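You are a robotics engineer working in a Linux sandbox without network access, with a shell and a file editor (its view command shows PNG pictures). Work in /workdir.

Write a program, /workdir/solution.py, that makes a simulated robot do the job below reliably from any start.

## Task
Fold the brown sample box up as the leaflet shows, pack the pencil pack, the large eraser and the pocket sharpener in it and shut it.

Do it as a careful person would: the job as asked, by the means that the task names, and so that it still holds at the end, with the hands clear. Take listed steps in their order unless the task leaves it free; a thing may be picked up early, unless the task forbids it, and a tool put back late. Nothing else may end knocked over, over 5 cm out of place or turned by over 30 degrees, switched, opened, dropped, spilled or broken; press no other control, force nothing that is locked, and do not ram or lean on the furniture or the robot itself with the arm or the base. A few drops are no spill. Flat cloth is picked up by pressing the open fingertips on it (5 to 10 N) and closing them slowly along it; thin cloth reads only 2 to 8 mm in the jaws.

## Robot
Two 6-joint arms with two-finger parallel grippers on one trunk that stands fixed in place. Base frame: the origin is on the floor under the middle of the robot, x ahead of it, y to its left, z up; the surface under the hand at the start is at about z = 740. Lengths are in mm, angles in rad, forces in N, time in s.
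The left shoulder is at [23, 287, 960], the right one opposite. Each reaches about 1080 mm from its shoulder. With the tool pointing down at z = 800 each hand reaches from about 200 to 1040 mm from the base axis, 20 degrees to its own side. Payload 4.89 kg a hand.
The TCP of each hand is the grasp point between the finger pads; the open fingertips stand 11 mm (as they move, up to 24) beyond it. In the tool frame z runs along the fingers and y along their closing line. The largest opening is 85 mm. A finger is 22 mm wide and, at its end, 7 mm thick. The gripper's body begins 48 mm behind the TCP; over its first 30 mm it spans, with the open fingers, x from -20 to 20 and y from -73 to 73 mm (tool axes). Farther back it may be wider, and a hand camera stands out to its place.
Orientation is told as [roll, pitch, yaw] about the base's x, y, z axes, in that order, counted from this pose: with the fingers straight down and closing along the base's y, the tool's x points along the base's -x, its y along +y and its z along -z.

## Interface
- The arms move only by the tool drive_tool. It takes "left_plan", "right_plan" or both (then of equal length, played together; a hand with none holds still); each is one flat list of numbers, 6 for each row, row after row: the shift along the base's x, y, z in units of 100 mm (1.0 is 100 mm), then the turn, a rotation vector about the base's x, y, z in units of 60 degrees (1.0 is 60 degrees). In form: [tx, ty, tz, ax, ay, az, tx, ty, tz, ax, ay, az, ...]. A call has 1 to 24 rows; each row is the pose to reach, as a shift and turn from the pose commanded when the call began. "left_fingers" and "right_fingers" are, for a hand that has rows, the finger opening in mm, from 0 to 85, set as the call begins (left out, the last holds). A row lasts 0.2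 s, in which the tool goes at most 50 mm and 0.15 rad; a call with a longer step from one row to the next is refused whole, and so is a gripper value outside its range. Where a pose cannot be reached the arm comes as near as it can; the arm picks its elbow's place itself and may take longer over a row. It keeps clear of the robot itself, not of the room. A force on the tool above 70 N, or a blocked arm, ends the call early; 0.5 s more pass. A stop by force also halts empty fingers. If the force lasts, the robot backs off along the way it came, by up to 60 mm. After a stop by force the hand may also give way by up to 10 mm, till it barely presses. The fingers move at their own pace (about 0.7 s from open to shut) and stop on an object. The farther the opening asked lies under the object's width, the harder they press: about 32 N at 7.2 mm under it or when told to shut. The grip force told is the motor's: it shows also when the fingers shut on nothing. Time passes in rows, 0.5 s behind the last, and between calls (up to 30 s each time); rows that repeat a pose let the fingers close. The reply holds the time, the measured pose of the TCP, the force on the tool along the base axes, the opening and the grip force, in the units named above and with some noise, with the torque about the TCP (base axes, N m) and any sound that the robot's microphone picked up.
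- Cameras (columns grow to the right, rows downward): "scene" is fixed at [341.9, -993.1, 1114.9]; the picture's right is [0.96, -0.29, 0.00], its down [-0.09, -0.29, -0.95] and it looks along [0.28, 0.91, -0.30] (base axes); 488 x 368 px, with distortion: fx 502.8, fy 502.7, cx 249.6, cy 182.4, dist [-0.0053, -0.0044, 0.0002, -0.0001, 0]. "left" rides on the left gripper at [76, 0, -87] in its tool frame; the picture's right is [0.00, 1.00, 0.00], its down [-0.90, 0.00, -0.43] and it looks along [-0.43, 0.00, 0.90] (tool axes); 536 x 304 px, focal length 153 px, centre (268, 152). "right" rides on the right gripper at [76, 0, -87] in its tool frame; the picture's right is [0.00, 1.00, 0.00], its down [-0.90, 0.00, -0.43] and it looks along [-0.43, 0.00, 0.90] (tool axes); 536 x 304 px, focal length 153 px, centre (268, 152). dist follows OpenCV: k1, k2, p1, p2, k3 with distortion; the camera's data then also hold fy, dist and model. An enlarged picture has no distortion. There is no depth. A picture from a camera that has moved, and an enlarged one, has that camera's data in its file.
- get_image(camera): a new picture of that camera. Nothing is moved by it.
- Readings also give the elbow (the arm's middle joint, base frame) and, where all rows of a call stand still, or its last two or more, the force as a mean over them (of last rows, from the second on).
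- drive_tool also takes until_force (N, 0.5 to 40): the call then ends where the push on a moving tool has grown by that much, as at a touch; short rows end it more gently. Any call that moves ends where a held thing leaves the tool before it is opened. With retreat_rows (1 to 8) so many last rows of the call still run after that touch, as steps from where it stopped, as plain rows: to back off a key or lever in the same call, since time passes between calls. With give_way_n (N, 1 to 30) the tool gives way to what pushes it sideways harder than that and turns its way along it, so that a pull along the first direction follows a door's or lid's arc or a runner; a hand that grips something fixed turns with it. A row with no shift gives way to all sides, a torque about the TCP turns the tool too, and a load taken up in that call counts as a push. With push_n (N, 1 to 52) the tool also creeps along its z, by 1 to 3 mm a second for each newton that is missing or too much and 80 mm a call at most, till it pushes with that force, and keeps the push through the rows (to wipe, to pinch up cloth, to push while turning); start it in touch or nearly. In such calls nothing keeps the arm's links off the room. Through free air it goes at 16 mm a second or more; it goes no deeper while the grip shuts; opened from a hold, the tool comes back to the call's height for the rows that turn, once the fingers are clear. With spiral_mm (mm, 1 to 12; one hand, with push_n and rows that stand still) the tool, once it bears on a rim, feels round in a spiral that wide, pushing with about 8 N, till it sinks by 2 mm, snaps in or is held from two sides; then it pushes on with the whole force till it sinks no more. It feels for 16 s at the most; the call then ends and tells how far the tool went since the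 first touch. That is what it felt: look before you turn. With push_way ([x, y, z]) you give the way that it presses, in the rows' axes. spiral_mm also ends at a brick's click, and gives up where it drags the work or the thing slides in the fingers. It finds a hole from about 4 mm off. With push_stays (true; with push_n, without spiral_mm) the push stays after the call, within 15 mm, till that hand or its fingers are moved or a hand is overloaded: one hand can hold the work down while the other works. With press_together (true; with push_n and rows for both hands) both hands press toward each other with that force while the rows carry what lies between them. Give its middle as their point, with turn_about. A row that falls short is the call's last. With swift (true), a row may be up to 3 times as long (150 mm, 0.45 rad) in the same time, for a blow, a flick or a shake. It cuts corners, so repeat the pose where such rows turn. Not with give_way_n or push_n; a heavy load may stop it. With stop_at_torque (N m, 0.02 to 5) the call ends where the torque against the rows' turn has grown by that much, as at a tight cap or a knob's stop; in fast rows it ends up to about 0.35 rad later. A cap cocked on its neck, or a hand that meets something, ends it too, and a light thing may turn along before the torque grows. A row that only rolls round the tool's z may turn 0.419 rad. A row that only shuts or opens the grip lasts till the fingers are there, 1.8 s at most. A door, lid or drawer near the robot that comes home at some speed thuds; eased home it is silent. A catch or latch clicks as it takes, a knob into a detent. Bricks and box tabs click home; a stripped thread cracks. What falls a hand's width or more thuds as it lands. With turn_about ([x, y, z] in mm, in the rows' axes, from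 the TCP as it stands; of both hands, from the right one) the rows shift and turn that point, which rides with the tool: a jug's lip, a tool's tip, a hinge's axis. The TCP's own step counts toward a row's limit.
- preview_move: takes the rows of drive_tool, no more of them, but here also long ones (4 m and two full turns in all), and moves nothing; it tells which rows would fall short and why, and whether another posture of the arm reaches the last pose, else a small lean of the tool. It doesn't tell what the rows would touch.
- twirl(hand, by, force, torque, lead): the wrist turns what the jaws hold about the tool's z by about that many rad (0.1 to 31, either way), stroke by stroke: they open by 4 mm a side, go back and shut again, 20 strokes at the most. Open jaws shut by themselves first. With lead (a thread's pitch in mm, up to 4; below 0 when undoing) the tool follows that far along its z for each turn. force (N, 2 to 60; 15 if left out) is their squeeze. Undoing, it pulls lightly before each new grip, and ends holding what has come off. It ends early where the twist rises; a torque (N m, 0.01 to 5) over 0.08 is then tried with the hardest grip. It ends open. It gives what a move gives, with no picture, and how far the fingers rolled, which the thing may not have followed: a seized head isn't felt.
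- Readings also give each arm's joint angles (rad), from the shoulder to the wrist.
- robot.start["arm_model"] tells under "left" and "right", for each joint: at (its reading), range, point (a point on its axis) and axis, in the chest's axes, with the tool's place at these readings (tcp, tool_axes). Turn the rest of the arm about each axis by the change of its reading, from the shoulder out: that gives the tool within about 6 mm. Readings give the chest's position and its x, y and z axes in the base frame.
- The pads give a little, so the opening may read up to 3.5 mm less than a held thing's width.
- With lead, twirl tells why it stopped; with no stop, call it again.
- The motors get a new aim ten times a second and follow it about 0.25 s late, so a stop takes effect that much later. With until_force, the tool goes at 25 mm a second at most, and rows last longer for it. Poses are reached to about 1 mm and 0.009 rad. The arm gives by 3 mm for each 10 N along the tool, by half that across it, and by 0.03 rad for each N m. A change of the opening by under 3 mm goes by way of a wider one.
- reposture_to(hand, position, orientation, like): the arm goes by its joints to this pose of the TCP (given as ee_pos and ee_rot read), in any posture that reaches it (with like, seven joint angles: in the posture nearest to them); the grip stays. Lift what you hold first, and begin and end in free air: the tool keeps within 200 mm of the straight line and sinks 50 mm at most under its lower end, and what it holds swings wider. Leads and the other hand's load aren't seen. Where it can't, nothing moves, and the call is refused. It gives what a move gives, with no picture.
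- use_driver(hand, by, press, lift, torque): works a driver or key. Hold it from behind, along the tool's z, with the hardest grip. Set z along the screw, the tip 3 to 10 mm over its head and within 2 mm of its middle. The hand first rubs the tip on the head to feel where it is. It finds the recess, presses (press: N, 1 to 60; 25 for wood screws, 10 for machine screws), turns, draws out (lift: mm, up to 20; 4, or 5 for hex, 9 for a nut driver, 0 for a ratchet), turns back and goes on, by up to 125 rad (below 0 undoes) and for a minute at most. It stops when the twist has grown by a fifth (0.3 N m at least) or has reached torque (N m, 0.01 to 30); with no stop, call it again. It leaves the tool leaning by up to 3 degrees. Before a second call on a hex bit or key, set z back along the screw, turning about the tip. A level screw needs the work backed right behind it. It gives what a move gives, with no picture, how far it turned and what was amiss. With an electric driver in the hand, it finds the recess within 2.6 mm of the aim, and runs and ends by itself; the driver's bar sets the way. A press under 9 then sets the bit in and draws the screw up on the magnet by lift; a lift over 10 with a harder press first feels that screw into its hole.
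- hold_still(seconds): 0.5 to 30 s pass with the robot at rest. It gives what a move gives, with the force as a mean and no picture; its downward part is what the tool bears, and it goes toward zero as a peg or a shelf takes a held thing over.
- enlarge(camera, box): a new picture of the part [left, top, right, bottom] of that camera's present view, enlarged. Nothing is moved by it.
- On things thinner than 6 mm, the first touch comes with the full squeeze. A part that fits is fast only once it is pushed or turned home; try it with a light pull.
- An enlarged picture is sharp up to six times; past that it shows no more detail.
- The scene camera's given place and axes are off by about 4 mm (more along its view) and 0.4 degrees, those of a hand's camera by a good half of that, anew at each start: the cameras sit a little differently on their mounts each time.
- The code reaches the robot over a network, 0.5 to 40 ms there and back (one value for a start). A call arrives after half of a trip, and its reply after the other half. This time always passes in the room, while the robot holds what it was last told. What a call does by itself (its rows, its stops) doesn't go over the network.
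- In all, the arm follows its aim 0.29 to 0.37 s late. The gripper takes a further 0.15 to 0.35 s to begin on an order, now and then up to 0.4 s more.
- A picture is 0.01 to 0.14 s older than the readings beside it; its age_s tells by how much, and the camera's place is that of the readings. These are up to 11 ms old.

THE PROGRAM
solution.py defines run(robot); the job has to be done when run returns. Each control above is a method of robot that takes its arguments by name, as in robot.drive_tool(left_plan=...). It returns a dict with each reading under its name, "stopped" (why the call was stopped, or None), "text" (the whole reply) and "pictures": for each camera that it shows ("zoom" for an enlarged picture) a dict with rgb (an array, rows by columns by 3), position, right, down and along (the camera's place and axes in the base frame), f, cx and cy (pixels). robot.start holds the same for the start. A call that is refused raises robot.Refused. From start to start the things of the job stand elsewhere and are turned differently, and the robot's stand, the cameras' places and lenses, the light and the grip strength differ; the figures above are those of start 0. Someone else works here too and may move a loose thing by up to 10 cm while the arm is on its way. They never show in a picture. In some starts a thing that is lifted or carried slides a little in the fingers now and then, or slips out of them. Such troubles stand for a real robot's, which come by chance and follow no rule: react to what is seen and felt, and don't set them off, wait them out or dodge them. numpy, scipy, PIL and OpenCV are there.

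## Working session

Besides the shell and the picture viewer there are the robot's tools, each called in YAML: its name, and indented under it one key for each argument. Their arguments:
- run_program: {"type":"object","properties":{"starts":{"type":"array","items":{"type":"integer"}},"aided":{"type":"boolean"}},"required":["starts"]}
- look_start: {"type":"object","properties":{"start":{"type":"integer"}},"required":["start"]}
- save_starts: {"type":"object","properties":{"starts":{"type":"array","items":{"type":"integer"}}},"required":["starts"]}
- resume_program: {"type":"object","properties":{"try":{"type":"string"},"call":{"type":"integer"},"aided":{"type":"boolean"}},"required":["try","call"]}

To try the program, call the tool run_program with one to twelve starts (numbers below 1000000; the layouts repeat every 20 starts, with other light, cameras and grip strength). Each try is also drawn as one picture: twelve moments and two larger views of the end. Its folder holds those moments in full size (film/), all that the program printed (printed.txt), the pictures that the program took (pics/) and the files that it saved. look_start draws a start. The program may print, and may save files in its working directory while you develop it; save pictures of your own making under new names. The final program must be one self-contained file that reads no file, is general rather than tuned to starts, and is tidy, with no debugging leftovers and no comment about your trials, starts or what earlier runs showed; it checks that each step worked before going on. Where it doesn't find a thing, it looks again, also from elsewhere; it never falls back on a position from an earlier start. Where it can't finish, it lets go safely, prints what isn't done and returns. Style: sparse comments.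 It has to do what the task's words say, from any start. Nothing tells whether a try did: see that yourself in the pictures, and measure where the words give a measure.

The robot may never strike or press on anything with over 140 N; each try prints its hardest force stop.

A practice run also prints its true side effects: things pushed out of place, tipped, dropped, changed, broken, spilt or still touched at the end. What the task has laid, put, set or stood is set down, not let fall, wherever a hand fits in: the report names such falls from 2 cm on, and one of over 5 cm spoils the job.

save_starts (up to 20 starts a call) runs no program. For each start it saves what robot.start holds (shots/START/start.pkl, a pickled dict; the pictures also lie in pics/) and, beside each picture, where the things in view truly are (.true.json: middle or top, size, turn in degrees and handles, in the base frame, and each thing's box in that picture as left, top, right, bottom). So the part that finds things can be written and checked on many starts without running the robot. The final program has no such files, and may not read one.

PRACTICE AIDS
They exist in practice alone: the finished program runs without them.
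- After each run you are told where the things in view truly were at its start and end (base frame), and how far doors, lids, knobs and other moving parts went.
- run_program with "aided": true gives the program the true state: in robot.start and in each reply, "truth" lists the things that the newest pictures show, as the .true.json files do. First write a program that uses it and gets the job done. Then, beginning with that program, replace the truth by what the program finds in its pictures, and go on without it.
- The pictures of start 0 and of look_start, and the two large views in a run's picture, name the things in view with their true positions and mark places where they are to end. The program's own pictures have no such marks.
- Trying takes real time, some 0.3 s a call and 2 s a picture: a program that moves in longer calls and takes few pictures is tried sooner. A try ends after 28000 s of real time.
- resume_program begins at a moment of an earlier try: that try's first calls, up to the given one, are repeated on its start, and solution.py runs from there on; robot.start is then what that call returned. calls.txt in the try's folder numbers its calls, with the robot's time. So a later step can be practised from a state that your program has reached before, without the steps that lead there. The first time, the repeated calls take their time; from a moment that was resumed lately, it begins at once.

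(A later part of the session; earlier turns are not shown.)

```bash
cd /workdir; cat dev/m0.py dev/m1.py
```

```text
"""Folds the sample box as its leaflet shows, packs three things in it and shuts it."""
import cv2
import numpy as np
from scipy.optimize import least_squares
from scipy.spatial.transform import Rotation

TABLE = 740.0
CARD = 2.8
LEFT, RIGHT = 'left', 'right'
HANDS = (LEFT, RIGHT)
UP = np.array([0.0, 0.0, 1.0])
LEVEL = np.eye(3)
TOOL_DOWN = np.diag([-1.0, 1.0, -1.0])


class Stuck(Exception):
    pass


# ---------------------------------------------------------------- geometry

def vec(*parts):
    return np.array(parts, float)


def cos_sin(degrees):
    return np.cos(np.radians(degrees)), np.sin(np.radians(degrees))


def turn(axis, degrees=None):
    """Rotation about a unit axis, or by a rotation vector if no angle is given."""
    scale = 1.0 if degrees is None else np.radians(degrees)
    return Rotation.from_rotvec(np.asarray(axis, float) * scale).as_matrix()


def rot_x(degrees):
    return turn((1, 0, 0), degrees)


def rot_y(degrees):
    return turn((0, 1, 0), degrees)


def rot_z(degrees):
    return turn((0, 0, 1), degrees)


def rotation_vector(matrix):
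    return Rotation.from_matrix(matrix).as_rotvec()


def wrap(degrees, period=360):
    return (degrees + period / 2) % period - period / 2


def tip_reach(opening):
    """How far the fingertips stand beyond the TCP."""
    return np.sqrt(57.5 ** 2 - max(opening / 2 - 5.5, 0) ** 2) - 33.3


class Frame:
    """A place on the table. The box's has x along its length and y toward the lid."""

    def __init__(self, x, y, yaw):
        self.x, self.y, self.yaw = x, y, yaw
        self.origin = vec(x, y, TABLE)
        self.axes = rot_z(yaw)

    def to_base(self, points):
        return self.origin + np.asarray(points, float) @ self.axes.T

    def from_base(self, points):
        return (np.asarray(points, float) - self.origin) @ self.axes

    def tip(self, point, tilt=LEVEL, corner=(0, 0)):
        """Tool pose that puts the shut fingers' tip, or a corner of it, at the point."""
        tool = self.axes @ tilt @ TOOL_DOWN
        return self.to_base(point) - tool @ vec(*corner, 24), tool

    def tip_of(self, pose, corner=(0, 0)):
        return self.from_base(pose[0] + pose[1] @ vec(*corner, 24))


# ---------------------------------------------------------------- the card

SIDE_X, SIDE_Y = 114.0, 78.3
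WALL_Y, WALL, RIM, INNER = 81.6, 48.0, 6.9, 44.5
LID, LID_X, FLAP = 153.0, 109.5, 39.1
LID_Y = WALL_Y + WALL
FLAP_Y = LID_Y + LID
INNER_Y = -(WALL_Y + WALL + RIM)


def strip(y0, x0, y1, x1=None):
    x1 = x0 if x1 is None else x1
    return [(-x0, y0), (x0, y0), (x1, y1), (-x1, y1)]


def card_panels():
    """name: (parent, a point on the crease, the way out from it, convex outline when flat)"""
    panels = {
        'floor': (None, (0, 0), (0, 1), strip(-WALL_Y, SIDE_X, WALL_Y)),
        'front': ('floor', (0, -WALL_Y), (0, -1), strip(-WALL_Y, 115, -LID_Y)),
        'rim': ('front', (0, -LID_Y), (0, -1), strip(-LID_Y, 110.5, INNER_Y)),
        'inner': ('rim', (0, INNER_Y), (0, -1), strip(INNER_Y, 110.5, -181, 107.7)),
        'back': ('floor', (0, WALL_Y), (0, 1), strip(WALL_Y, 113.5, LID_Y)),
        'lid': ('back', (0, LID_Y), (0, 1), strip(LID_Y, LID_X, FLAP_Y)),
        'flap': ('lid', (0, FLAP_Y), (0, 1), strip(FLAP_Y, 104.5, FLAP_Y + FLAP, 92.5))}
    for sx in (-1, 1):
        side = [(SIDE_X, -SIDE_Y), (161.4, -SIDE_Y), (161.4, SIDE_Y), (SIDE_X, SIDE_Y)]
        wing = [(LID_X, 136), (118, 137.3), (125, 142), (132.5, 150), (140.5, 163),
                (148.7, 179.5), (148.7, 260), (LID_X, 275)]
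        tab = [(45, -181), (80, -181), (78, -184), (47, -184)]
        parts = [(('side', sx), 'floor', (SIDE_X, 0), (1, 0), side),
                 (('wing', sx), 'lid', (LID_X, 0), (1, 0), wing),
                 (('tab', sx), 'inner', (0, -181), (0, -1), tab)]
        for sy, cut, end in ((-1, 117.5, 136.7), (1, 113.5, 133)):
            ear = [(116.8, SIDE_Y), (159.3, SIDE_Y), (159.3, cut), (149.4, end), (116.8, end)]
            parts.append((('ear', sx, sy), ('side', sx), (0, sy * SIDE_Y), (0, sy),
                          [(x, sy * y) for x, y in ear]))
        for name, parent, crease, out, outline in parts:
            panels[name] = (parent, (sx * crease[0], crease[1]), (sx * out[0], out[1]),
                            [(sx * x, y) for x, y in outline])
    return panels


PANELS = card_panels()
SLABS = [np.array([(x, y, z) for z in (0, CARD) for x, y in panel[3]]) for panel in PANELS.values()]
SLAB_STARTS = np.cumsum([0] + [len(slab) for slab in SLABS])


def card_corners(folds):
    """All panels' corners in the box's frame. With folds['tipped'] the box lies on its back wall."""
    placed, corners = {None: (LEVEL, np.zeros(3))}, []
    for (name, (parent, crease, out, _)), slab in zip(PANELS.items(), SLABS):
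        axes, shift = placed[parent]
        angle = folds.get(name, 0)
        if parent is None and folds.get('tipped'):
            angle, crease, out = folds.get('back', 0), (0, WALL_Y), (0, -1)
        if angle:
            fold, pivot = turn((out[1], -out[0], 0), angle), vec(*crease, CARD / 2)
            axes, shift = axes @ fold, shift + axes @ (pivot - fold @ pivot)
        placed[name] = axes, shift
        corners.append(slab @ axes.T + shift)
    return np.vstack(corners)


def slabs_of(corners):
    return np.split(corners, SLAB_STARTS[1:-1])


# ---------------------------------------------------------------- seeing the box

MOUNT_SPREAD = vec(2.0, 2.0, 3.0, 0.004, 0.004, 0.004)


class View:
    """A picture with its camera. `mount` corrects the camera's told place and axes.

    Colours are taken relative to the table's `tint`, which drops the light's colour cast."""

    def __init__(self, picture, camera, mount=np.zeros(6), tint=None):
        self.camera, self.mount = camera, mount
        self.told_place = np.array(picture['position'], float)
        self.told_axes = np.array([picture[k] for k in ('right', 'down', 'along')], float).T
        self.focus, self.centre = picture['f'], vec(picture['cx'], picture['cy'])
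        rgb = cv2.GaussianBlur(np.asarray(picture['rgb'], np.float32), (0, 0), 0.7)
        red, green, blue = np.moveaxis(rgb + 4, 2, 0)
        self.shape, self.light, self.brown = red.shape, rgb.sum(2), red - blue
        colour = np.log(np.dstack([red / blue, red / green]))
        if tint is None:
            grey = (self.light > 150) & (np.abs(colour).max(2) < 0.3)
            tint = np.percentile(colour[grey], 20, axis=0) if grey.sum() > 500 else np.zeros(2)
        self.tint = tint
        self.warmth, self.redness = np.moveaxis(colour - tint, 2, 0)
        self.card = ((self.warmth > 0.52) & (self.light > 60) & (self.redness > 0.15)
                     & (self.redness < 0.5 * self.warmth + 0.06))
        self.clear = np.ones(self.shape, bool)

    def place(self):
        return self.told_place + self.told_axes @ self.mount[:3]

    def project(self, points, mount=None):
        """Pixels and depths of points in the base frame."""
        mount = self.mount if mount is None else mount
        local = ((points - self.told_place) @ self.told_axes - mount[:3]) @ turn(mount[3:])
        depth = np.maximum(local[..., 2:], 5.0)
        return self.centre - 0.5 + self.focus * local[..., :2] / depth, local[..., 2]

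    def on_plane(self, pixels, height):
        rays = np.c_[(np.asarray(pixels, float) + 0.5 - self.centre) / self.focus, np.ones(len(pixels))]
        rays = rays @ (self.told_axes @ turn(self.mount[3:])).T
        return self.place() + rays * ((TABLE + height - self.place()[2]) / np.minimum(rays[:, 2:], -1e-3))

    def paint(self, solids):
        mask = np.zeros(self.shape, np.uint8)
        for solid in solids:
            pixels, depth = self.project(solid)
            if depth.max() > 5:
                hull = cv2.convexHull(np.round(np.clip(pixels, -3e4, 3e4) * 16).astype(np.int32))
                cv2.fillConvexPoly(mask, hull, 1, shift=4)
        return mask > 0

    def hide(self, solids):
        self.clear &= ~self.paint(solids)

    def sample(self, image, pixels):
        grid = pixels.astype(np.float32)
        return cv2.remap(image.astype(np.float32), grid[..., 0], grid[..., 1], cv2.INTER_LINEAR)


def hand_solids(pose, opening, own):
    """Convex pieces that cover a gripper and, unless it carries the camera, its wrist."""
    gap = opening / 2
    if own:
        parts = [[(min(26, tip_reach(opening) + 3), 13, side * (gap - 1), side * (gap + 10)),
                  (0, 14, side * (gap - 1), side * (gap + 16)), (-22, 20, side * (gap - 8), side * (gap + 26)),
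                  (-50, 24, 0, side * 75), (-70, 40, 0, side * 75)] for side in (-1, 1)]
    else:
        parts = [[(z, x, -y, y) for z, x, y in (
            (29, 17, gap + 14), (-10, 19, gap + 20), (-50, 28, 74), (-80, 48, 74),
            (-90, 105, 74), (-150, 105, 74), (-170, 70, 70), (-380, 130, 130))]]
    solids = []
    for levels in parts:
        rings = [[(sx * x, y, z) for sx in (-1, 1) for y in ys] for z, x, *ys in levels]
        solids += [pose[0] + np.array(a + b, float) @ pose[1].T for a, b in zip(rings, rings[1:])]
    return solids


def search_box(views, folds):
    """Rough place of the box, by matching its plan to the card seen anywhere on the table."""
    cell, radius = 5.0, 80
    xs, ys = np.arange(-100, 1350, cell), np.arange(-1050, 1050, cell)
    grid = np.stack([*np.meshgrid(xs, ys), np.full((len(ys), len(xs)), TABLE + CARD)], -1)
    votes = np.zeros(grid.shape[:2], np.float32)
    for view in views:
        pixels, depth = view.project(grid)
        votes += view.sample((2.0 * view.card - 1) * view.clear, pixels) * (depth > 50)
    votes = np.clip(votes, -1, 1)
    corners, best = card_corners(folds), (-np.inf, None)
    for yaw in range(-90, 91, 3):
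        plan = np.zeros((2 * radius + 1,) * 2, np.uint8)
        for slab in slabs_of((corners @ rot_z(yaw).T)[:, :2] / cell + radius):
            cv2.fillConvexPoly(plan, cv2.convexHull(np.round(slab).astype(np.int32)), 1)
        pattern = 2.0 * plan - cv2.dilate(plan, np.ones((11, 11)))
        score = cv2.matchTemplate(votes, pattern.astype(np.float32), cv2.TM_CCORR) / np.abs(pattern).sum()
        _, top, _, (i, j) = cv2.minMaxLoc(score)
        if top > best[0]:
            best = top, Frame(xs[i + radius], ys[j + radius], yaw)
    return best[1] if best[0] > 0.3 else None


def outline_points(view, corners):
    """Points on the card's expected silhouette: two corner numbers, a share, pixel and normal."""
    pixels, depth = view.project(corners)
    rows = []
    for start, end in zip(SLAB_STARTS, SLAB_STARTS[1:]):
        if depth[start:end].min() < 20:
            continue
        hull = start + cv2.convexHull(pixels[start:end].astype(np.float32), returnPoints=False).ravel()
        for a, b in zip(hull, np.roll(hull, -1)):
            along = pixels[b] - pixels[a]
            length, count = np.linalg.norm(along), int(np.linalg.norm(corners[b] - corners[a]) / 5)
            if length > 5:
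                rows += [(a, b, share, along[1] / length, -along[0] / length)
                         for share in (np.arange(count) + 1) / (count + 1)]
    rows = np.array(rows).reshape(-1, 5)
    a, b, share, normal = rows[:, 0].astype(int), rows[:, 1].astype(int), rows[:, 2:3], rows[:, 3:]
    at, _ = view.project(corners[a] * (1 - share) + corners[b] * share)
    if len(rows):
        probes = at[:, None] + normal[:, None] * vec(-4, 0, 2, 5)[:, None]
        keep = view.sample(view.paint(slabs_of(corners)), probes)[:, 2:].max(1) < 0.3
        keep &= view.sample(view.clear, probes).min(1) > 0.99
        return a[keep], b[keep], share[keep], at[keep], normal[keep]
    return a, b, share, at, normal


def edge_offsets(view, at, normal, reach):
    """How far along each normal the card really ends, in pixels; nan where no edge shows."""
    steps = np.arange(-reach - 3, reach + 3.1, 0.5)
    probes = at[:, None] + normal[:, None] * steps[:, None]
    card, brown = view.sample(view.card, probes) > 0.5, view.sample(view.brown, probes)
    clear = view.sample(view.clear, probes) > 0.99
    offsets = np.full(len(at), np.nan)
    for n in range(len(at)):
        ends = [k for k in np.flatnonzero(card[n, :-1] & ~card[n, 1:])
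                if 6 <= k < len(steps) - 7 and card[n, k - 3:k].all()
                and not card[n, k + 1:k + 5].any() and clear[n, k + 6]]
        if ends:
            k = min(ends, key=lambda k: abs(steps[k]))
            fall = np.maximum(-np.diff(brown[n, k - 5:k + 6]), 0) ** 2
            offsets[n] = fall @ (steps[k - 5:k + 5] + 0.25) / max(fall.sum(), 1e-6)
    return offsets


def fit_box(views, frame, folds, loose=(), calibrate=()):
    """Fits the box's place, the loose folds and the named cameras' mounts to the card's edges.

    Returns the place, the folds and the share of the expected outline that was found."""
    spread = np.r_[30, 30, 10, [6.0] * len(loose), np.tile(MOUNT_SPREAD, len(calibrate))]
    guess = np.r_[frame.x, frame.y, frame.yaw, [folds[name] for name in loose], np.zeros(6 * len(calibrate))]

    def unpack(values):
        mounts = dict(zip(calibrate, values[3 + len(loose):].reshape(-1, 6)))
        return Frame(*values[:3]), {**folds, **dict(zip(loose, values[3:]))}, mounts

    def misses(values, edges, scale):
        place, angles, mounts = unpack(values)
        corners, errors = place.to_base(card_corners(angles)), []
        for view, a, b, share, found, normal in edges:
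            at, _ = view.project(corners[a] * (1 - share) + corners[b] * share, mounts.get(view.camera))
            errors.append(((at - found) * normal).sum(1))
        errors = np.concatenate(errors) / scale
        return np.r_[np.sign(errors) * np.sqrt(np.log1p(errors ** 2)), (values - guess) / spread]

    values = guess
    for reach, scale in ((16, 4.0), (8, 1.5), (4, 0.8)):
        place, angles, mounts = unpack(values)
        corners, edges, expected = place.to_base(card_corners(angles)), [], 0
        for view in views:
            view.mount = mounts.get(view.camera, view.mount)
            a, b, share, at, normal = outline_points(view, corners)
            if len(a):
                offsets = edge_offsets(view, at, normal, reach)
                seen = np.isfinite(offsets)
                found = at + normal * offsets[:, None]
                edges.append((view, a[seen], b[seen], share[seen], found[seen], normal[seen]))
                expected += len(a)
        count = sum(len(edge[1]) for edge in edges)
        if count < 25:
            return frame, folds, 0.0
        values = least_squares(misses, values, args=(edges, scale), x_scale=spread, max_nfev=25).x
    place, angles, mounts = unpack(values)
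    for view in views:
        view.mount = mounts.get(view.camera, view.mount)
    return place, angles, (np.abs(misses(values, edges, scale)[:count]) < 1.4).sum() / expected


def fold_seen(view, frame, folds, name, angles):
    """Those of the angles that agree with the silhouette about as well as the best one."""
    wrong = []
    for angle in angles:
        shape = view.paint(slabs_of(frame.to_base(card_corners({**folds, name: angle}))))
        wrong.append(((shape != view.card) & view.clear).sum())
    wrong = np.array(wrong) - min(wrong)
    return [angle for angle, count in zip(angles, wrong) if count <= max(0.1 * wrong.max(), 30)]
```

```bash
cd /workdir; cat dev/m2.py dev/m3.py
```

```text
# ---------------------------------------------------------------- seeing the things

THINGS = {'pencil pack': ('red', (195, 47, 17)),
          'eraser': ('green', (68, 31, 17)),
          'sharpener': ('blue', (48, 32, 18))}


class Block:
    """One of the things as a cuboid: its place, its size as it lies and its underside's height."""

    def __init__(self, x, y, yaw, size, base=0.0):
        self.frame, self.size, self.base = Frame(x, y, yaw), size, base

    def corners(self, margin=0.0):
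        length, width, height = self.size
        return self.frame.to_base([(sx * (length / 2 + margin), sy * (width / 2 + margin), self.base + z)
                                   for sx in (-1, 1) for sy in (-1, 1) for z in (0, height)])

    def distance(self, other):
        return np.linalg.norm(self.frame.origin - other.frame.origin)


def colour_masks(view):
    lit, warmth, redness = view.light > 45, view.warmth, view.redness
    return {'red': lit & (redness > 0.3) & (redness > 0.5 * warmth + 0.12),
            'green': lit & (redness < np.minimum(0, 1.3 * warmth - 0.15)),
            'blue': lit & (warmth < -0.18) & (redness > 0.9 * warmth)}


def fit_block(view, masks, colour, start):
    """Moves the block over the pixels that look like the thing. Returns it with a quality."""
    score = np.where((view.warmth > 0.17) & ~view.card, 0.6, -1.0)
    score[view.light < 0.4 * np.median(view.light[view.paint([start.corners(50)])])] = 0.0
    for name, mask in masks.items():
        score[mask] = 1.0 if name == colour else -1.0
    score *= view.clear

    def placed(values):
        return Block(*values, start.size, start.base)

    def cover(values):
        return score[view.paint([placed(values).corners()])].sum()

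    values = max((vec(start.frame.x, start.frame.y, yaw) for yaw in range(0, 180, 15)), key=cover)
    best = cover(values)
    for step in (8, 4, 2, 1, 0.5):
        for _ in range(12):
            moves = np.vstack([rot_z(values[2]).T, -rot_z(values[2]).T]) * step
            trial = max(values + moves, key=cover)
            if cover(trial) <= best:
                break
            values, best = trial, cover(trial)
    block = placed(values)
    inside = view.paint([block.corners()])
    ring = view.paint([block.corners(14)]) & ~view.paint([block.corners(4)]) & view.clear
    pixels, _ = view.project(block.corners())
    whole = cv2.contourArea(cv2.convexHull(pixels.astype(np.float32)))
    shown = (inside & view.clear).sum()
    if shown < max(0.5 * whole, 25) or not ring.any():
        return block, 0.0
    return block, best / shown - 2 * masks[colour][ring].mean()


def find_block(view, name, near, within, base_at=lambda x, y: 0.0, tumbled=False):
    """The best match for the named thing within a distance of a place, or None."""
    colour, (length, width, height) = THINGS[name]
    sizes = [(length, width, height)] + [(length, height, width)] * tumbled
    masks = colour_masks(view)
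    blobs = cv2.morphologyEx((masks[colour] & view.clear).astype(np.uint8), cv2.MORPH_CLOSE, np.ones((5, 5)))
    best = 0.5, None
    for outline in cv2.findContours(blobs, cv2.RETR_EXTERNAL, cv2.CHAIN_APPROX_NONE)[0]:
        pixels = outline[:, 0]
        base = 0.0
        for _ in range(2):
            plan = view.on_plane(pixels, base + height)[:, :2].astype(np.float32)
            (x, y), sides, _ = cv2.minAreaRect(plan)
            base = base_at(x, y)
        if (len(pixels) < 8 or np.hypot(x - near[0], y - near[1]) > within
                or not 0.06 * length * width < sides[0] * sides[1] < 3 * length * width):
            continue
        for size in sizes:
            block, quality = fit_block(view, masks, colour, Block(x, y, 0, size, base))
            if quality > best[0]:
                best = quality + 0.05, block
    return best[1]


# ---------------------------------------------------------------- moving the arms

def other(hand):
    return LEFT if hand == RIGHT else RIGHT


class Arms:
    """Drives the hands through poses (position, axes) given in the base frame."""

    def __init__(self, robot):
        self.robot, self.reading, self.clicks = robot, robot.start, 0
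        self.aim = {hand: self.pose(hand) for hand in HANDS}
        self.holding = {}

    def pose(self, hand):
        turned = Rotation.from_euler('xyz', self.reading[hand + '_ee_rot']).as_matrix()
        return vec(*self.reading[hand + '_ee_pos']), turned @ TOOL_DOWN

    def force(self, hand):
        return vec(*self.reading[hand + '_force'])

    def load(self, hand):
        return np.linalg.norm(self.force(hand))

    def opening(self, hand):
        return self.reading[hand + '_grip_width']

    def take(self, reading):
        self.reading = reading
        self.clicks += reading['text'].count('click')

    def rest(self, seconds):
        self.take(self.robot.hold_still(seconds=seconds))

    def rows(self, hand, poses, step):
        (place, axes), rows = self.aim[hand], []
        for to_place, to_axes in poses:
            twist = rotation_vector(to_axes @ axes.T)
            count = max(1, int(np.ceil(max(np.linalg.norm(to_place - place) / step, np.linalg.norm(twist) / 0.14))))
            rows += [(place + (to_place - place) * k / count, turn(twist * k / count) @ axes)
                     for k in range(1, count + 1)]
            place, axes = to_place, to_axes
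        return rows

    def together(self, ways, fingers=None, step=40, wait=0, **options):
        """Plays each hand's poses at `step` mm a row. Returns False if the move was stopped."""
        plans = {hand: self.rows(hand, poses, step) for hand, poses in ways.items()}
        count = max(map(len, plans.values())) + wait
        plans = {hand: rows + rows[-1:] * (count - len(rows)) for hand, rows in plans.items()}
        for first in range(0, count, 24):
            order = dict(options)
            for hand, rows in plans.items():
                place, axes = self.aim[hand]
                order[hand + '_plan'] = [float(value) for p, a in rows[first:first + 24] for value in
                                         (*(p - place) / 100, *rotation_vector(a @ axes.T) / (np.pi / 3))]
                if fingers is not None and first == 0:
                    order[hand + '_fingers'] = float(fingers)
            self.take(self.robot.drive_tool(**order))
            for hand, rows in plans.items():
                self.aim[hand] = self.aim_after(hand, rows[first:first + 24], options.get('push_way'))
            if self.reading['stopped']:
                # A stop makes both hands give way, also one that holds the box down.
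                for hand in set(self.holding) - set(ways):
                    self.aim[hand] = self.aim_after(hand, [self.aim[hand]], None)
                    self.press(hand, -UP, self.holding[hand])
                return False
        return True

    def aim_after(self, hand, rows, push_way):
        """The pose that the robot holds as commanded; the next call's rows count from it."""
        (place, axes), (at, at_axes) = rows[-1], self.pose(hand)
        unloaded = at - 0.15 * self.force(hand)
        twist = rotation_vector(at_axes @ axes.T)
        free = self.load(hand) < 2
        if self.reading['stopped'] or (free and (np.linalg.norm(at - place) > 5 or np.linalg.norm(twist) > 0.04)):
            return unloaded, (axes if np.linalg.norm(twist) < 0.04 else at_axes)
        if push_way is not None:
            return place + vec(*push_way) * ((unloaded - place) @ push_way), axes
        if free and at[2] > TABLE + 45:
            return place + 0.3 * (at - place), turn(0.3 * twist) @ axes
        return place, axes

    def go(self, hand, *poses, **options):
        return self.together({hand: poses or [self.aim[hand]]}, **options)

    def shift(self, hand, by, **options):
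        place, axes = self.aim[hand]
        return self.go(hand, (place + by, axes), **options)

    def arrive(self, hand, *poses, **options):
        """A move through free air that has to end at its last pose."""
        place, axes = poses[-1]
        for _ in range(3):
            if not self.go(hand, *poses, **options):
                raise Stuck(f'the {hand} hand met something on its way')
            at, at_axes = self.pose(hand)
            if np.linalg.norm(at - place) < 4 and np.linalg.norm(rotation_vector(at_axes @ axes.T)) < 0.04:
                return
            poses = poses[-1:]
        raise Stuck(f'the {hand} hand cannot reach its place')

    def press(self, hand, way, newtons, stiffness=3.3, most=5.0, tries=9, until=lambda: False):
        """Steps along the way till the hand pushes with that force."""
        for attempt in range(tries):
            force = self.force(hand)
            push = -force @ way
            if until() or (attempt and abs(push - newtons) < 0.12 * newtons + 0.5):
                return True
            relief = (force + push * way) * 0.15 if way[2] < -0.9 and push > 4 else 0
            self.shift(hand, way * np.clip((newtons - push) / stiffness, -most, most) + relief, wait=1)
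        return until()

    def hold(self, hand, newtons, most=5.0):
        self.holding[hand] = newtons
        self.press(hand, -UP, newtons, most=most)

    def rise(self, hand, height):
        """Poses that go gently off whatever the hand touches, till the TCP is that high over the table."""
        place, axes = self.aim[hand]
        now, top = self.pose(hand)[0][2], TABLE + height
        off = min(now + 12, top)
        return [(vec(*place[:2], z), axes) for z in ((place[2] + off) / 2, off, top) if now < top - 15]

    def lift(self, hand, height):
        self.holding.pop(hand, None)
        way = self.rise(hand, height)
        if way:
            self.go(hand, *way)
```

```bash
cd /workdir; cat dev/m4.py
```

```text
# ---------------------------------------------------------------- the job

CAMERA_OUT = {LEFT: rot_z(-90), RIGHT: rot_z(90)}
LOOKOUTS = {LEFT: [(0, 240, 270), (-60, 330, 300), (0, 170, 340)],
            RIGHT: [(0, -130, 270), (-60, -220, 300), (0, -70, 340)]}
PARKING = {LEFT: (-40, 380, 270), RIGHT: (-40, -330, 270)}
HALF_FINGER, HALF_TIP = 11.0, 6.3
OWN_SIDE = {LEFT: 1, RIGHT: -1}
EASY_REACH = 860.0
ROLL_X = -25.0


def leaning(hand, degrees):
    """Tilt of a tool that leans to its arm's side of the box, and its tip's lowest corner."""
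    return rot_x(-OWN_SIDE[hand] * degrees), (0, OWN_SIDE[hand] * HALF_TIP * min(degrees / 5, 1))


def roll_point(front, rim, inner, along):
    """(y, z) of a point on the outside of the inner wall, for these three folds."""
    point, angle = vec(-WALL_Y, CARD / 2), 0
    for fold, length in ((front, WALL), (rim, RIM), (inner, along)):
        angle += fold
        cos, sin = cos_sin(angle)
        point = point + length * vec(-cos, sin)
    return point + CARD / 2 * vec(-sin, -cos)


def lid_point(back, lid, along, gap=CARD / 2):
    """(y, z) of a point on the outside of the lid, for these two folds."""
    cos, sin = cos_sin(back + lid)
    return vec(WALL_Y, CARD / 2) + WALL * vec(*cos_sin(back)) + along * vec(cos, sin) + gap * vec(sin, -cos)


class Job:
    def __init__(self, robot):
        self.robot, self.arms = robot, Arms(robot)
        self.box, self.folds, self.things = None, {}, {}
        self.firm, self.done, self.carried = {'tipped'}, set(), {}
        self.shoulders = {hand: vec(*robot.start['chest position']) + robot.start['arm_model'][hand]['point'][0]
                          for hand in HANDS}
        self.mounts = {hand: np.zeros(6) for hand in HANDS}
        self.tints = {hand: None for hand in HANDS}
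        self.first_poses = dict(self.arms.aim)
        self.first_views = {name: self.view_of(picture, name) for name, picture in robot.start['pictures'].items()}

    # ------------------------------------------------------------ looking

    def view_of(self, picture, camera):
        view = View(picture, camera, self.mounts.get(camera, np.zeros(6)), self.tints.get(camera))
        for hand in HANDS:
            view.hide(hand_solids(self.arms.pose(hand), self.arms.opening(hand), hand == camera))
        return view

    def picture(self, camera, points=None):
        """A new view; of a hand's camera, enlarged to the points if there are any."""
        lens = self.first_views[camera]
        size = vec(*lens.shape[::-1])
        low, high = np.zeros(2), size
        if points is not None:
            (first, first_axes), (place, axes) = self.first_poses[camera], self.arms.pose(camera)
            pixels = np.clip(lens.project(first + (points - place) @ axes @ first_axes.T)[0], 0, size)
            half = size * np.clip(((pixels.max(0) - pixels.min(0) + 24) / size).max(), 0.3, 1) / 2
            middle = np.clip((pixels.max(0) + pixels.min(0)) / 2, half, size - half)
            low, high = middle - half, middle + half
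        reply = self.robot.enlarge(camera=camera, box=[int(round(v)) for v in (*low, *high)])
        return self.view_of(reply['pictures']['zoom'], camera)

    def card(self):
        return self.box.to_base(card_corners(self.folds))

    def stretch(self, hand, point):
        return np.linalg.norm((self.box.to_base(point) - self.shoulders[hand])[:2])

    def reaching(self, hand, point, most):
        """The lean toward its arm that a hand needs for a far point."""
        return leaning(hand, np.clip(0.5 * (self.stretch(hand, point) - EASY_REACH), 0, most))

    def park(self, hand):
        self.arms.go(hand, *self.arms.rise(hand, 130), self.box.tip(PARKING[hand]))

    def to_lookout(self, hand, spot=0):
        point = vec(*LOOKOUTS[hand][spot])
        if hand == LEFT and self.folds.get('tipped'):
            point[1] += 90
        self.arms.go(hand, *self.arms.rise(hand, 130), self.box.tip(point), wait=1)

    def look(self, hand):
        """Finds the box and its unlocked folds anew with this hand's camera and returns the view."""
        loose = [name for name in self.folds if name not in self.firm]
        for spot in range(len(LOOKOUTS[hand])):
            self.to_lookout(hand, spot)
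            view = self.picture(hand, self.card())
            box, folds, share = fit_box([view], self.box, self.folds, loose)
            if share < 0.7:
                view = self.picture(hand)
                for start in filter(None, (box, search_box([view], self.folds))):
                    box, folds, share = max((box, folds, share), fit_box([view], start, self.folds, loose),
                                            key=lambda fit: fit[2])
            if share >= 0.65 - 0.1 * spot:
                self.box, self.folds = box, folds
                return view
        raise Stuck('the box cannot be made out')

    def shows(self, view, name, least):
        """Whether the silhouette allows that this fold has at least that angle; else notes its angle."""
        angles = fold_seen(view, self.box, self.folds, name, range(0, 111, 10))
        if max(angles) < least:
            self.folds[name] = float(np.median(angles))
        return max(angles) >= least

    def find_box(self):
        """Finds the flat blank, and from two ways of holding each camera also how it sits on its hand."""
        views = list(self.first_views.values())
        for spots in ([(520, 150), (520, -150)], [(450, 380), (450, -380)], [(680, 200), (680, -200)], None):
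            self.box = search_box(views, {})
            if self.box and self.calibrate():
                return
            if spots:
                self.arms.together({hand: [Frame(*spot, 0).tip((0, 0, 330))] for hand, spot in zip(HANDS, spots)}, wait=1)
                views = [self.picture(camera) for camera in self.first_views]
        raise Stuck('the flat box is not found')

    def calibrate(self):
        poses = [{hand: [self.box.tip(LOOKOUTS[hand][0])] for hand in HANDS},
                 {hand: [self.box.tip((0, y, 270), CAMERA_OUT[hand])] for hand, y in zip(HANDS, (190, -70))}]
        for hand in HANDS:
            self.arms.lift(hand, 250)
        views = []
        for ways in poses:
            self.arms.together(ways, fingers=85, wait=1)
            views += [self.picture(hand) for hand in HANDS]
        box, _, share = fit_box(views, self.box, {}, calibrate=HANDS)
        if share < 0.85:
            return False
        self.box = box
        for view in views[:2]:
            self.mounts[view.camera], self.tints[view.camera] = view.mount, view.tint
        for name in THINGS:
            found = (find_block(view, name, box.origin, 800) for view in views + list(self.first_views.values()))
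            self.things[name] = next(filter(None, found), None)
        self.arms.together(poses[0], fingers=0)
        return True

    # ------------------------------------------------------------ holding and creasing

    def pin(self, hand, point, lean, newtons, slack=12.0):
        """Holds the card down at a point, and has the other hand look where the box now is."""
        arms, point, (tilt, corner) = self.arms, vec(*point), leaning(hand, lean)
        for _ in range(4):
            arms.arrive(hand, self.box.tip(point + 110 * UP, tilt, corner), self.box.tip(point + 55 * UP, tilt, corner))
            arms.go(hand, self.box.tip(point - 8 * UP, tilt, corner), step=5, until_force=6)
            down = self.box.tip_of(arms.pose(hand), corner)[2] < point[2] + 9
            if down:
                arms.hold(hand, newtons)
                self.folds['tipped'] = point[1] > WALL_Y
            else:
                arms.lift(hand, 150)
            self.look(other(hand))
            miss = self.box.tip_of(arms.pose(hand), corner) - point
            if down and abs(miss[1]) < slack and abs(miss[0]) < 12:
                return
            self.unpin(hand)
        raise Stuck('the box cannot be held down')

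    def unpin(self, hand):
        if hand in self.arms.holding and self.folds.pop('tipped', False):
            self.arms.shift(hand, 40 * UP, step=4)
        self.arms.lift(hand, 130)

    def flank_at(self, hand, crease, out, width):
        """The function that places the flank of the shut fingers out from and over a crease."""
        out, (tilt, corner) = vec(*out, 0), (CAMERA_OUT[hand], (0, 0))
        if out[0]:
            tilt, corner = self.reaching(hand, vec(*crease, 0) + out * (width + 15), 30)
        return lambda distance, height: self.box.tip(vec(*crease, height) + out * (distance + HALF_FINGER), tilt, corner)

    def raise_edge(self, hand, flank, width, newtons=15, dwell=0):
        """Lifts a flat panel to 55 degrees by pushing on its edge with the fingers' flank."""
        arms = self.arms
        for attempt in range(3):
            inward = flank(0, 0)[0] - flank(1, 0)[0]
            arms.arrive(hand, flank(width - 10, 90), flank(width - 10, 30))
            arms.go(hand, flank(width - 10, 7), flank(width + 4, 7), step=8)
            arms.go(hand, flank(width + 4, 2), flank(width + 4, -1), wait=1)
            for _ in range(3):
                height = (arms.pose(hand)[0] - flank(0, 0)[0])[2]
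                if -0.6 < height < 0.35:
                    break
                arms.shift(hand, -UP * np.clip(height + 0.3 * (height > 0), -2, 2), wait=1)
            arms.shift(hand, 5 * inward, step=2, wait=1)
            if arms.press(hand, inward, newtons + 2 * attempt, stiffness=4.5, most=2.5):
                slid = (arms.pose(hand)[0] - flank(width, 0)[0]) @ inward
                self.box = Frame(*(self.box.origin + inward * np.clip(slid, -6, 6))[:2], self.box.yaw)
                (place, axes), radius = arms.aim[hand], width - 0.13 * newtons
                arc = [(place + radius * (inward * (1 - cos) + UP * sin), axes)
                       for cos, sin in map(cos_sin, np.linspace(0, 55, 10)[1:])]
                arms.go(hand, *arc, wait=dwell)
                if arms.load(hand) > 2.5:
                    arms.go(hand, flank(width + 2, 0.8 * width), flank(width + 2, 4), step=15)
                    return
            arms.shift(hand, 8 * UP - 3 * inward)
            self.look(hand)
        raise Stuck('a panel keeps slipping off the fingers')

    def fold_panel(self, hand, name, place, angle, radius, seconds, newtons=15):
        """Raises a panel, pushes it past upright and keeps it there, since the crease springs back."""
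        arms, (crease, out) = self.arms, PANELS[name][1:3]
        width = max(vec(*out) @ (vec(*corner) - crease) for corner in PANELS[name][3])
        flank = self.flank_at(hand, vec(*crease) + (0, place), out, width)
        if self.folds.get(name, 0) < 25:
            self.raise_edge(hand, flank, width, newtons)
        else:
            arms.arrive(hand, flank(width + 2, 90), flank(width + 2, 10))
        way = [flank(width * cos + CARD / 2 * sin, max(4, width * sin - 14))
               for cos, sin in map(cos_sin, range(10, 56, 9))]
        way += [flank(12, 0.82 * width - 14), flank(CARD / 2, 0.9 * radius)]
        way += [flank(radius * cos + CARD / 2 * sin, radius * sin + CARD / 2 * (1 - cos))
                for cos, sin in map(cos_sin, np.linspace(105, angle, 4))]
        arms.go(hand, *way, step=15)
        arms.rest(seconds)
        arms.go(hand, flank(0, radius + 5), flank(22, radius + 5), flank(22, 90), step=20)

    def fold_until(self, hand, name, rests_at, least, fold):
        for _ in range(3):
            if name not in self.done:
                fold()
                self.folds[name] = rests_at
                if self.shows(self.look(hand), name, least):
                    self.done.add(name)
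        if name not in self.done:
            raise Stuck(f'the fold {name} does not stay')

    # ------------------------------------------------------------ the leaflet's steps

    def side_hand(self):
        return min(HANDS, key=lambda hand: self.stretch(hand, (175, 15 * OWN_SIDE[hand], 0)))

    def fold_sides(self):
        hand = self.side_hand()
        own = OWN_SIDE[hand]
        self.pin(other(hand), (0, -20 * own, CARD), 35, 35)
        for sx, angle in ((1, 156), (-1, 152)):
            def fold():
                self.arms.go(hand, self.box.tip((115 * sx, 130 * own, 130)))
                self.fold_panel(hand, ('side', sx), 15 * own, angle, 34, 6)
                self.arms.go(hand, self.box.tip((115 * sx, 130 * own, 130)))
                self.folds.update({('ear', sx, sy): -8 for sy in (-1, 1)})
            self.fold_until(hand, ('side', sx), 84, 70, fold)

    def fold_ear(self, hand, sx):
        arms, sy = self.arms, OWN_SIDE[hand]
        tilt, _ = self.reaching(hand, (122 * sx, 116 * sy, 0), 15)

        def behind(angle, height=18, x=116):
            cos, sin = cos_sin(angle)
            gap = CARD / 2 + HALF_FINGER * abs(cos) + 7.5 * sin
            return self.box.tip((sx * (x - 38 * sin + gap * cos), sy * (SIDE_Y + 38 * cos + gap * sin), height), tilt)

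        def fold():
            arms.arrive(hand, behind(0, 110, 125), behind(0, 70, 141))
            arms.go(hand, behind(0, 18, 141), *map(behind, np.linspace(0, 160, 12)), step=15)
            arms.rest(4)
            arms.go(hand, *map(behind, np.linspace(160, 75, 5)), behind(75, 90), step=25)
            self.folds['side', sx] = 80
            if ('ear', sx, -sy) in self.firm:
                # Folding the ears drags their side outward; the front wall needs it upright.
                lean, _ = self.reaching(hand, (146 * sx, 45 * sy, 0), 30)
                above, outside, against = (self.box.tip((x * sx, 45 * sy, z), lean)
                                           for x, z in ((146, 70), (146, 25), (125, 25)))
                arms.go(hand, self.box.tip((140 * sx, 90 * sy, 90), lean), above)
                arms.go(hand, outside, against, step=15, wait=5)
                arms.go(hand, outside, above, self.box.tip((115 * sx, 110 * sy, 110)))
                self.folds['side', sx] = 85
        self.fold_until(hand, ('ear', sx, sy), 91, 60, fold)
        self.firm.add(('ear', sx, sy))

    def fold_ears(self):
        for hand in sorted(HANDS, key=lambda hand: hand in self.arms.holding):
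            holder = other(hand)
            if holder not in self.arms.holding:
                self.pin(holder, (0, 40 * OWN_SIDE[holder], CARD), 35, 25)
            for sx in (-1, 1):
                self.fold_ear(hand, sx)
            self.unpin(holder)
            self.to_lookout(holder)

    def fold_front(self):
        """Creases the inner wall, stands the front wall up, rolls the inner wall over and locks it."""
        arms = self.arms

        def finger(y, z, lean=0, corner=1):
            return self.box.tip((ROLL_X, y, z), rot_x(-lean) @ CAMERA_OUT[RIGHT], (-HALF_FINGER * corner, 0))

        # With the wall's top strip held, the inner wall's crease gives first and stays the weakest.
        self.pin(LEFT, (ROLL_X, -133, CARD), 48, 35, slack=2.5)
        arms.go(RIGHT, finger(-210, 150))
        self.raise_edge(RIGHT, self.flank_at(RIGHT, (ROLL_X, INNER_Y), (0, -1), INNER), INNER, dwell=10)
        self.folds['inner'] = 20
        arms.go(RIGHT, finger(-186, 60), finger(-210, 150))
        self.unpin(LEFT)
        self.pin(LEFT, (ROLL_X, 58, CARD), 40, 32)

        arms.arrive(RIGHT, finger(-175, 130), finger(-172, 45))
        arms.go(RIGHT, finger(-184, 25), finger(-184, 4), step=8)
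        way = []
        for folds in ((0, 3, 25), (0, 8, 36), (10, 11, 42), (24, 12, 44), (34, 12, 44)):
            y, z = roll_point(*folds, INNER)
            way.append(finger(y + 1, max(3, z - 14)))
        arms.go(RIGHT, *way, step=8)
        if arms.load(RIGHT) < 1.5:
            raise Stuck('the front wall does not rise')
        for *folds, along, lean, corner, deeper in (
                (50, 12, 42, 36, 0, 1, 0), (68, 12, 42, 40, 0, 1, 0), (84, 11, 42, 42, 0, 1, 0),
                (86, 11, 60, 39, 10, 1, 1), (84, 11, 80, 36, 22, 1, 1.5), (83, 12, 98, 36, 32, 1, 2),
                (85, 22, 105, 36, 38, 1, 2), (87, 38, 102, 24, 35, -1, 3), (88, 50, 102, 32, 28, -1, 2),
                (89, 58, 103, 40, 20, -1, 1)):
            y, z = roll_point(*folds, along)
            if not arms.go(RIGHT, finger(y, z - deeper, lean, corner), step=8) or arms.load(RIGHT) > 35:
                raise Stuck('the inner wall jams')
        for inward in range(3, 22, 3):
            arms.go(RIGHT, finger(y - inward, z - 1 + inward / 15, 20, -1), wait=1)
        arms.go(RIGHT, finger(-75, 14, 12, -1), finger(-76, 9, 6, -1), step=3, wait=1)
        arms.press(RIGHT, self.box.axes @ vec(0, -1, 0), 10, stiffness=3, most=2.5)
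        arms.shift(RIGHT, -5 * UP, step=2, wait=1)
        arms.hold(RIGHT, 22, most=4)
        self.lock_tabs()
        self.folds.update({'front': 90, 'rim': 85, 'inner': 95, ('side', -1): 89, ('side', 1): 89})
        self.firm.update(self.folds)
        if not self.shows(self.look(RIGHT), 'front', 80):
            raise Stuck('the front wall does not stay locked')

    def lock_tabs(self):
        """While the right hand keeps the inner wall in, the left presses the wall's top till it clicks."""
        arms = self.arms

        def presser(y, z):
            return self.box.tip((ROLL_X + 110, y, z), rot_x(-30) @ CAMERA_OUT[LEFT])

        self.unpin(LEFT)
        y = self.box.tip_of(arms.pose(RIGHT))[1] - 13
        way = [self.box.tip((40, 90, 130), rot_x(-35) @ rot_z(-45)), presser(20, 115), presser(y, 90), presser(y, 68)]
        arms.arrive(LEFT, *way)
        clicks = arms.clicks
        arms.go(LEFT, presser(y, 56), step=5)
        for newtons in (42, 55):
            arms.press(LEFT, -UP, newtons, most=3, tries=14, until=lambda: arms.clicks > clicks)
            if arms.clicks > clicks:
                break
            arms.shift(RIGHT, self.box.axes @ vec(0, -2, 0), wait=2)
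        else:
            raise Stuck('the tabs do not click into their slots')
        arms.press(LEFT, -UP, 35, most=4)
        del arms.holding[RIGHT]
        arms.shift(RIGHT, self.box.axes @ vec(0, 6, 12), step=6)
        arms.go(LEFT, *way[:0:-1])
        arms.shift(RIGHT, self.box.axes @ vec(0, 4, 80), step=15)
        self.to_lookout(LEFT)

    def fold_back(self):
        """Creases the back wall by holding it down and tipping the tray up over it."""
        arms, reach, height = self.arms, 2 * WALL_Y + CARD / 2, 19

        def on_wall(angle, off=0.0):
            cos, sin = cos_sin(angle)
            point = (0, WALL_Y - (reach + off) * cos + height * sin, CARD / 2 + (reach + off) * sin + height * cos)
            return self.box.tip(point, CAMERA_OUT[RIGHT], (-HALF_FINGER, 0))

        def swing(angles):
            for start, end in zip(angles, angles[1:]):
                cos, sin = cos_sin((start + end) / 2)
                arms.shift(RIGHT, on_wall(end)[0] - on_wall(start)[0], step=6, push_n=9,
                           push_way=list(self.box.axes @ vec(0, cos, -sin)))
                if np.linalg.norm(arms.pose(RIGHT)[0] - on_wall(end)[0]) > 14:
                    return False
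            return True

        self.pin(LEFT, (0, 118, CARD), 45, 30, slack=8)
        for _ in range(3):
            start = self.folds.get('back', 0)
            place, axes = on_wall(start, 10)
            arms.arrive(RIGHT, (place + 90 * UP, axes), (place + 45 * UP, axes))
            arms.go(RIGHT, (place, axes), on_wall(start), step=10)
            arms.press(RIGHT, (on_wall(start)[0] - place) / 10, 9, stiffness=4.5, most=2.5)
            tipped = swing([start] + [angle for angle in (4, 10, 18, 28, 38, 48, 58, 68, 78, 88) if angle > start])
            if tipped:
                arms.rest(6)
                swing([88, 76, 64, 52, 40, 28, 17, 7])
            arms.shift(RIGHT, self.box.axes @ vec(0, -25, 8), step=10)
            self.folds['back'] = 14
            self.look(RIGHT)
            if tipped:
                self.unpin(LEFT)
                self.look(LEFT)
                return
        raise Stuck('the back wall does not fold')

    def fold_lid(self):
        self.park(LEFT)
        self.pin(RIGHT, (0, 187, CARD), 38, 35, slack=10)
        for sx in (1, -1):
            def fold():
                self.arms.go(LEFT, self.box.tip((110 * sx, 290, 150)))
                self.fold_panel(LEFT, ('wing', sx), 210, 158, 28, 6)
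                self.arms.go(LEFT, self.box.tip((110 * sx, 290, 150)))
            self.fold_until(LEFT, ('wing', sx), 91, 80, fold)
        # The flap stays springy: its push against the front wall is what keeps the lid shut.
        self.fold_until(LEFT, 'flap', 56, 40, lambda: self.fold_panel(LEFT, 'flap', 0, 106, 28, 3, newtons=18))
        self.unpin(RIGHT)
        self.to_lookout(RIGHT)
        self.look(LEFT)
```

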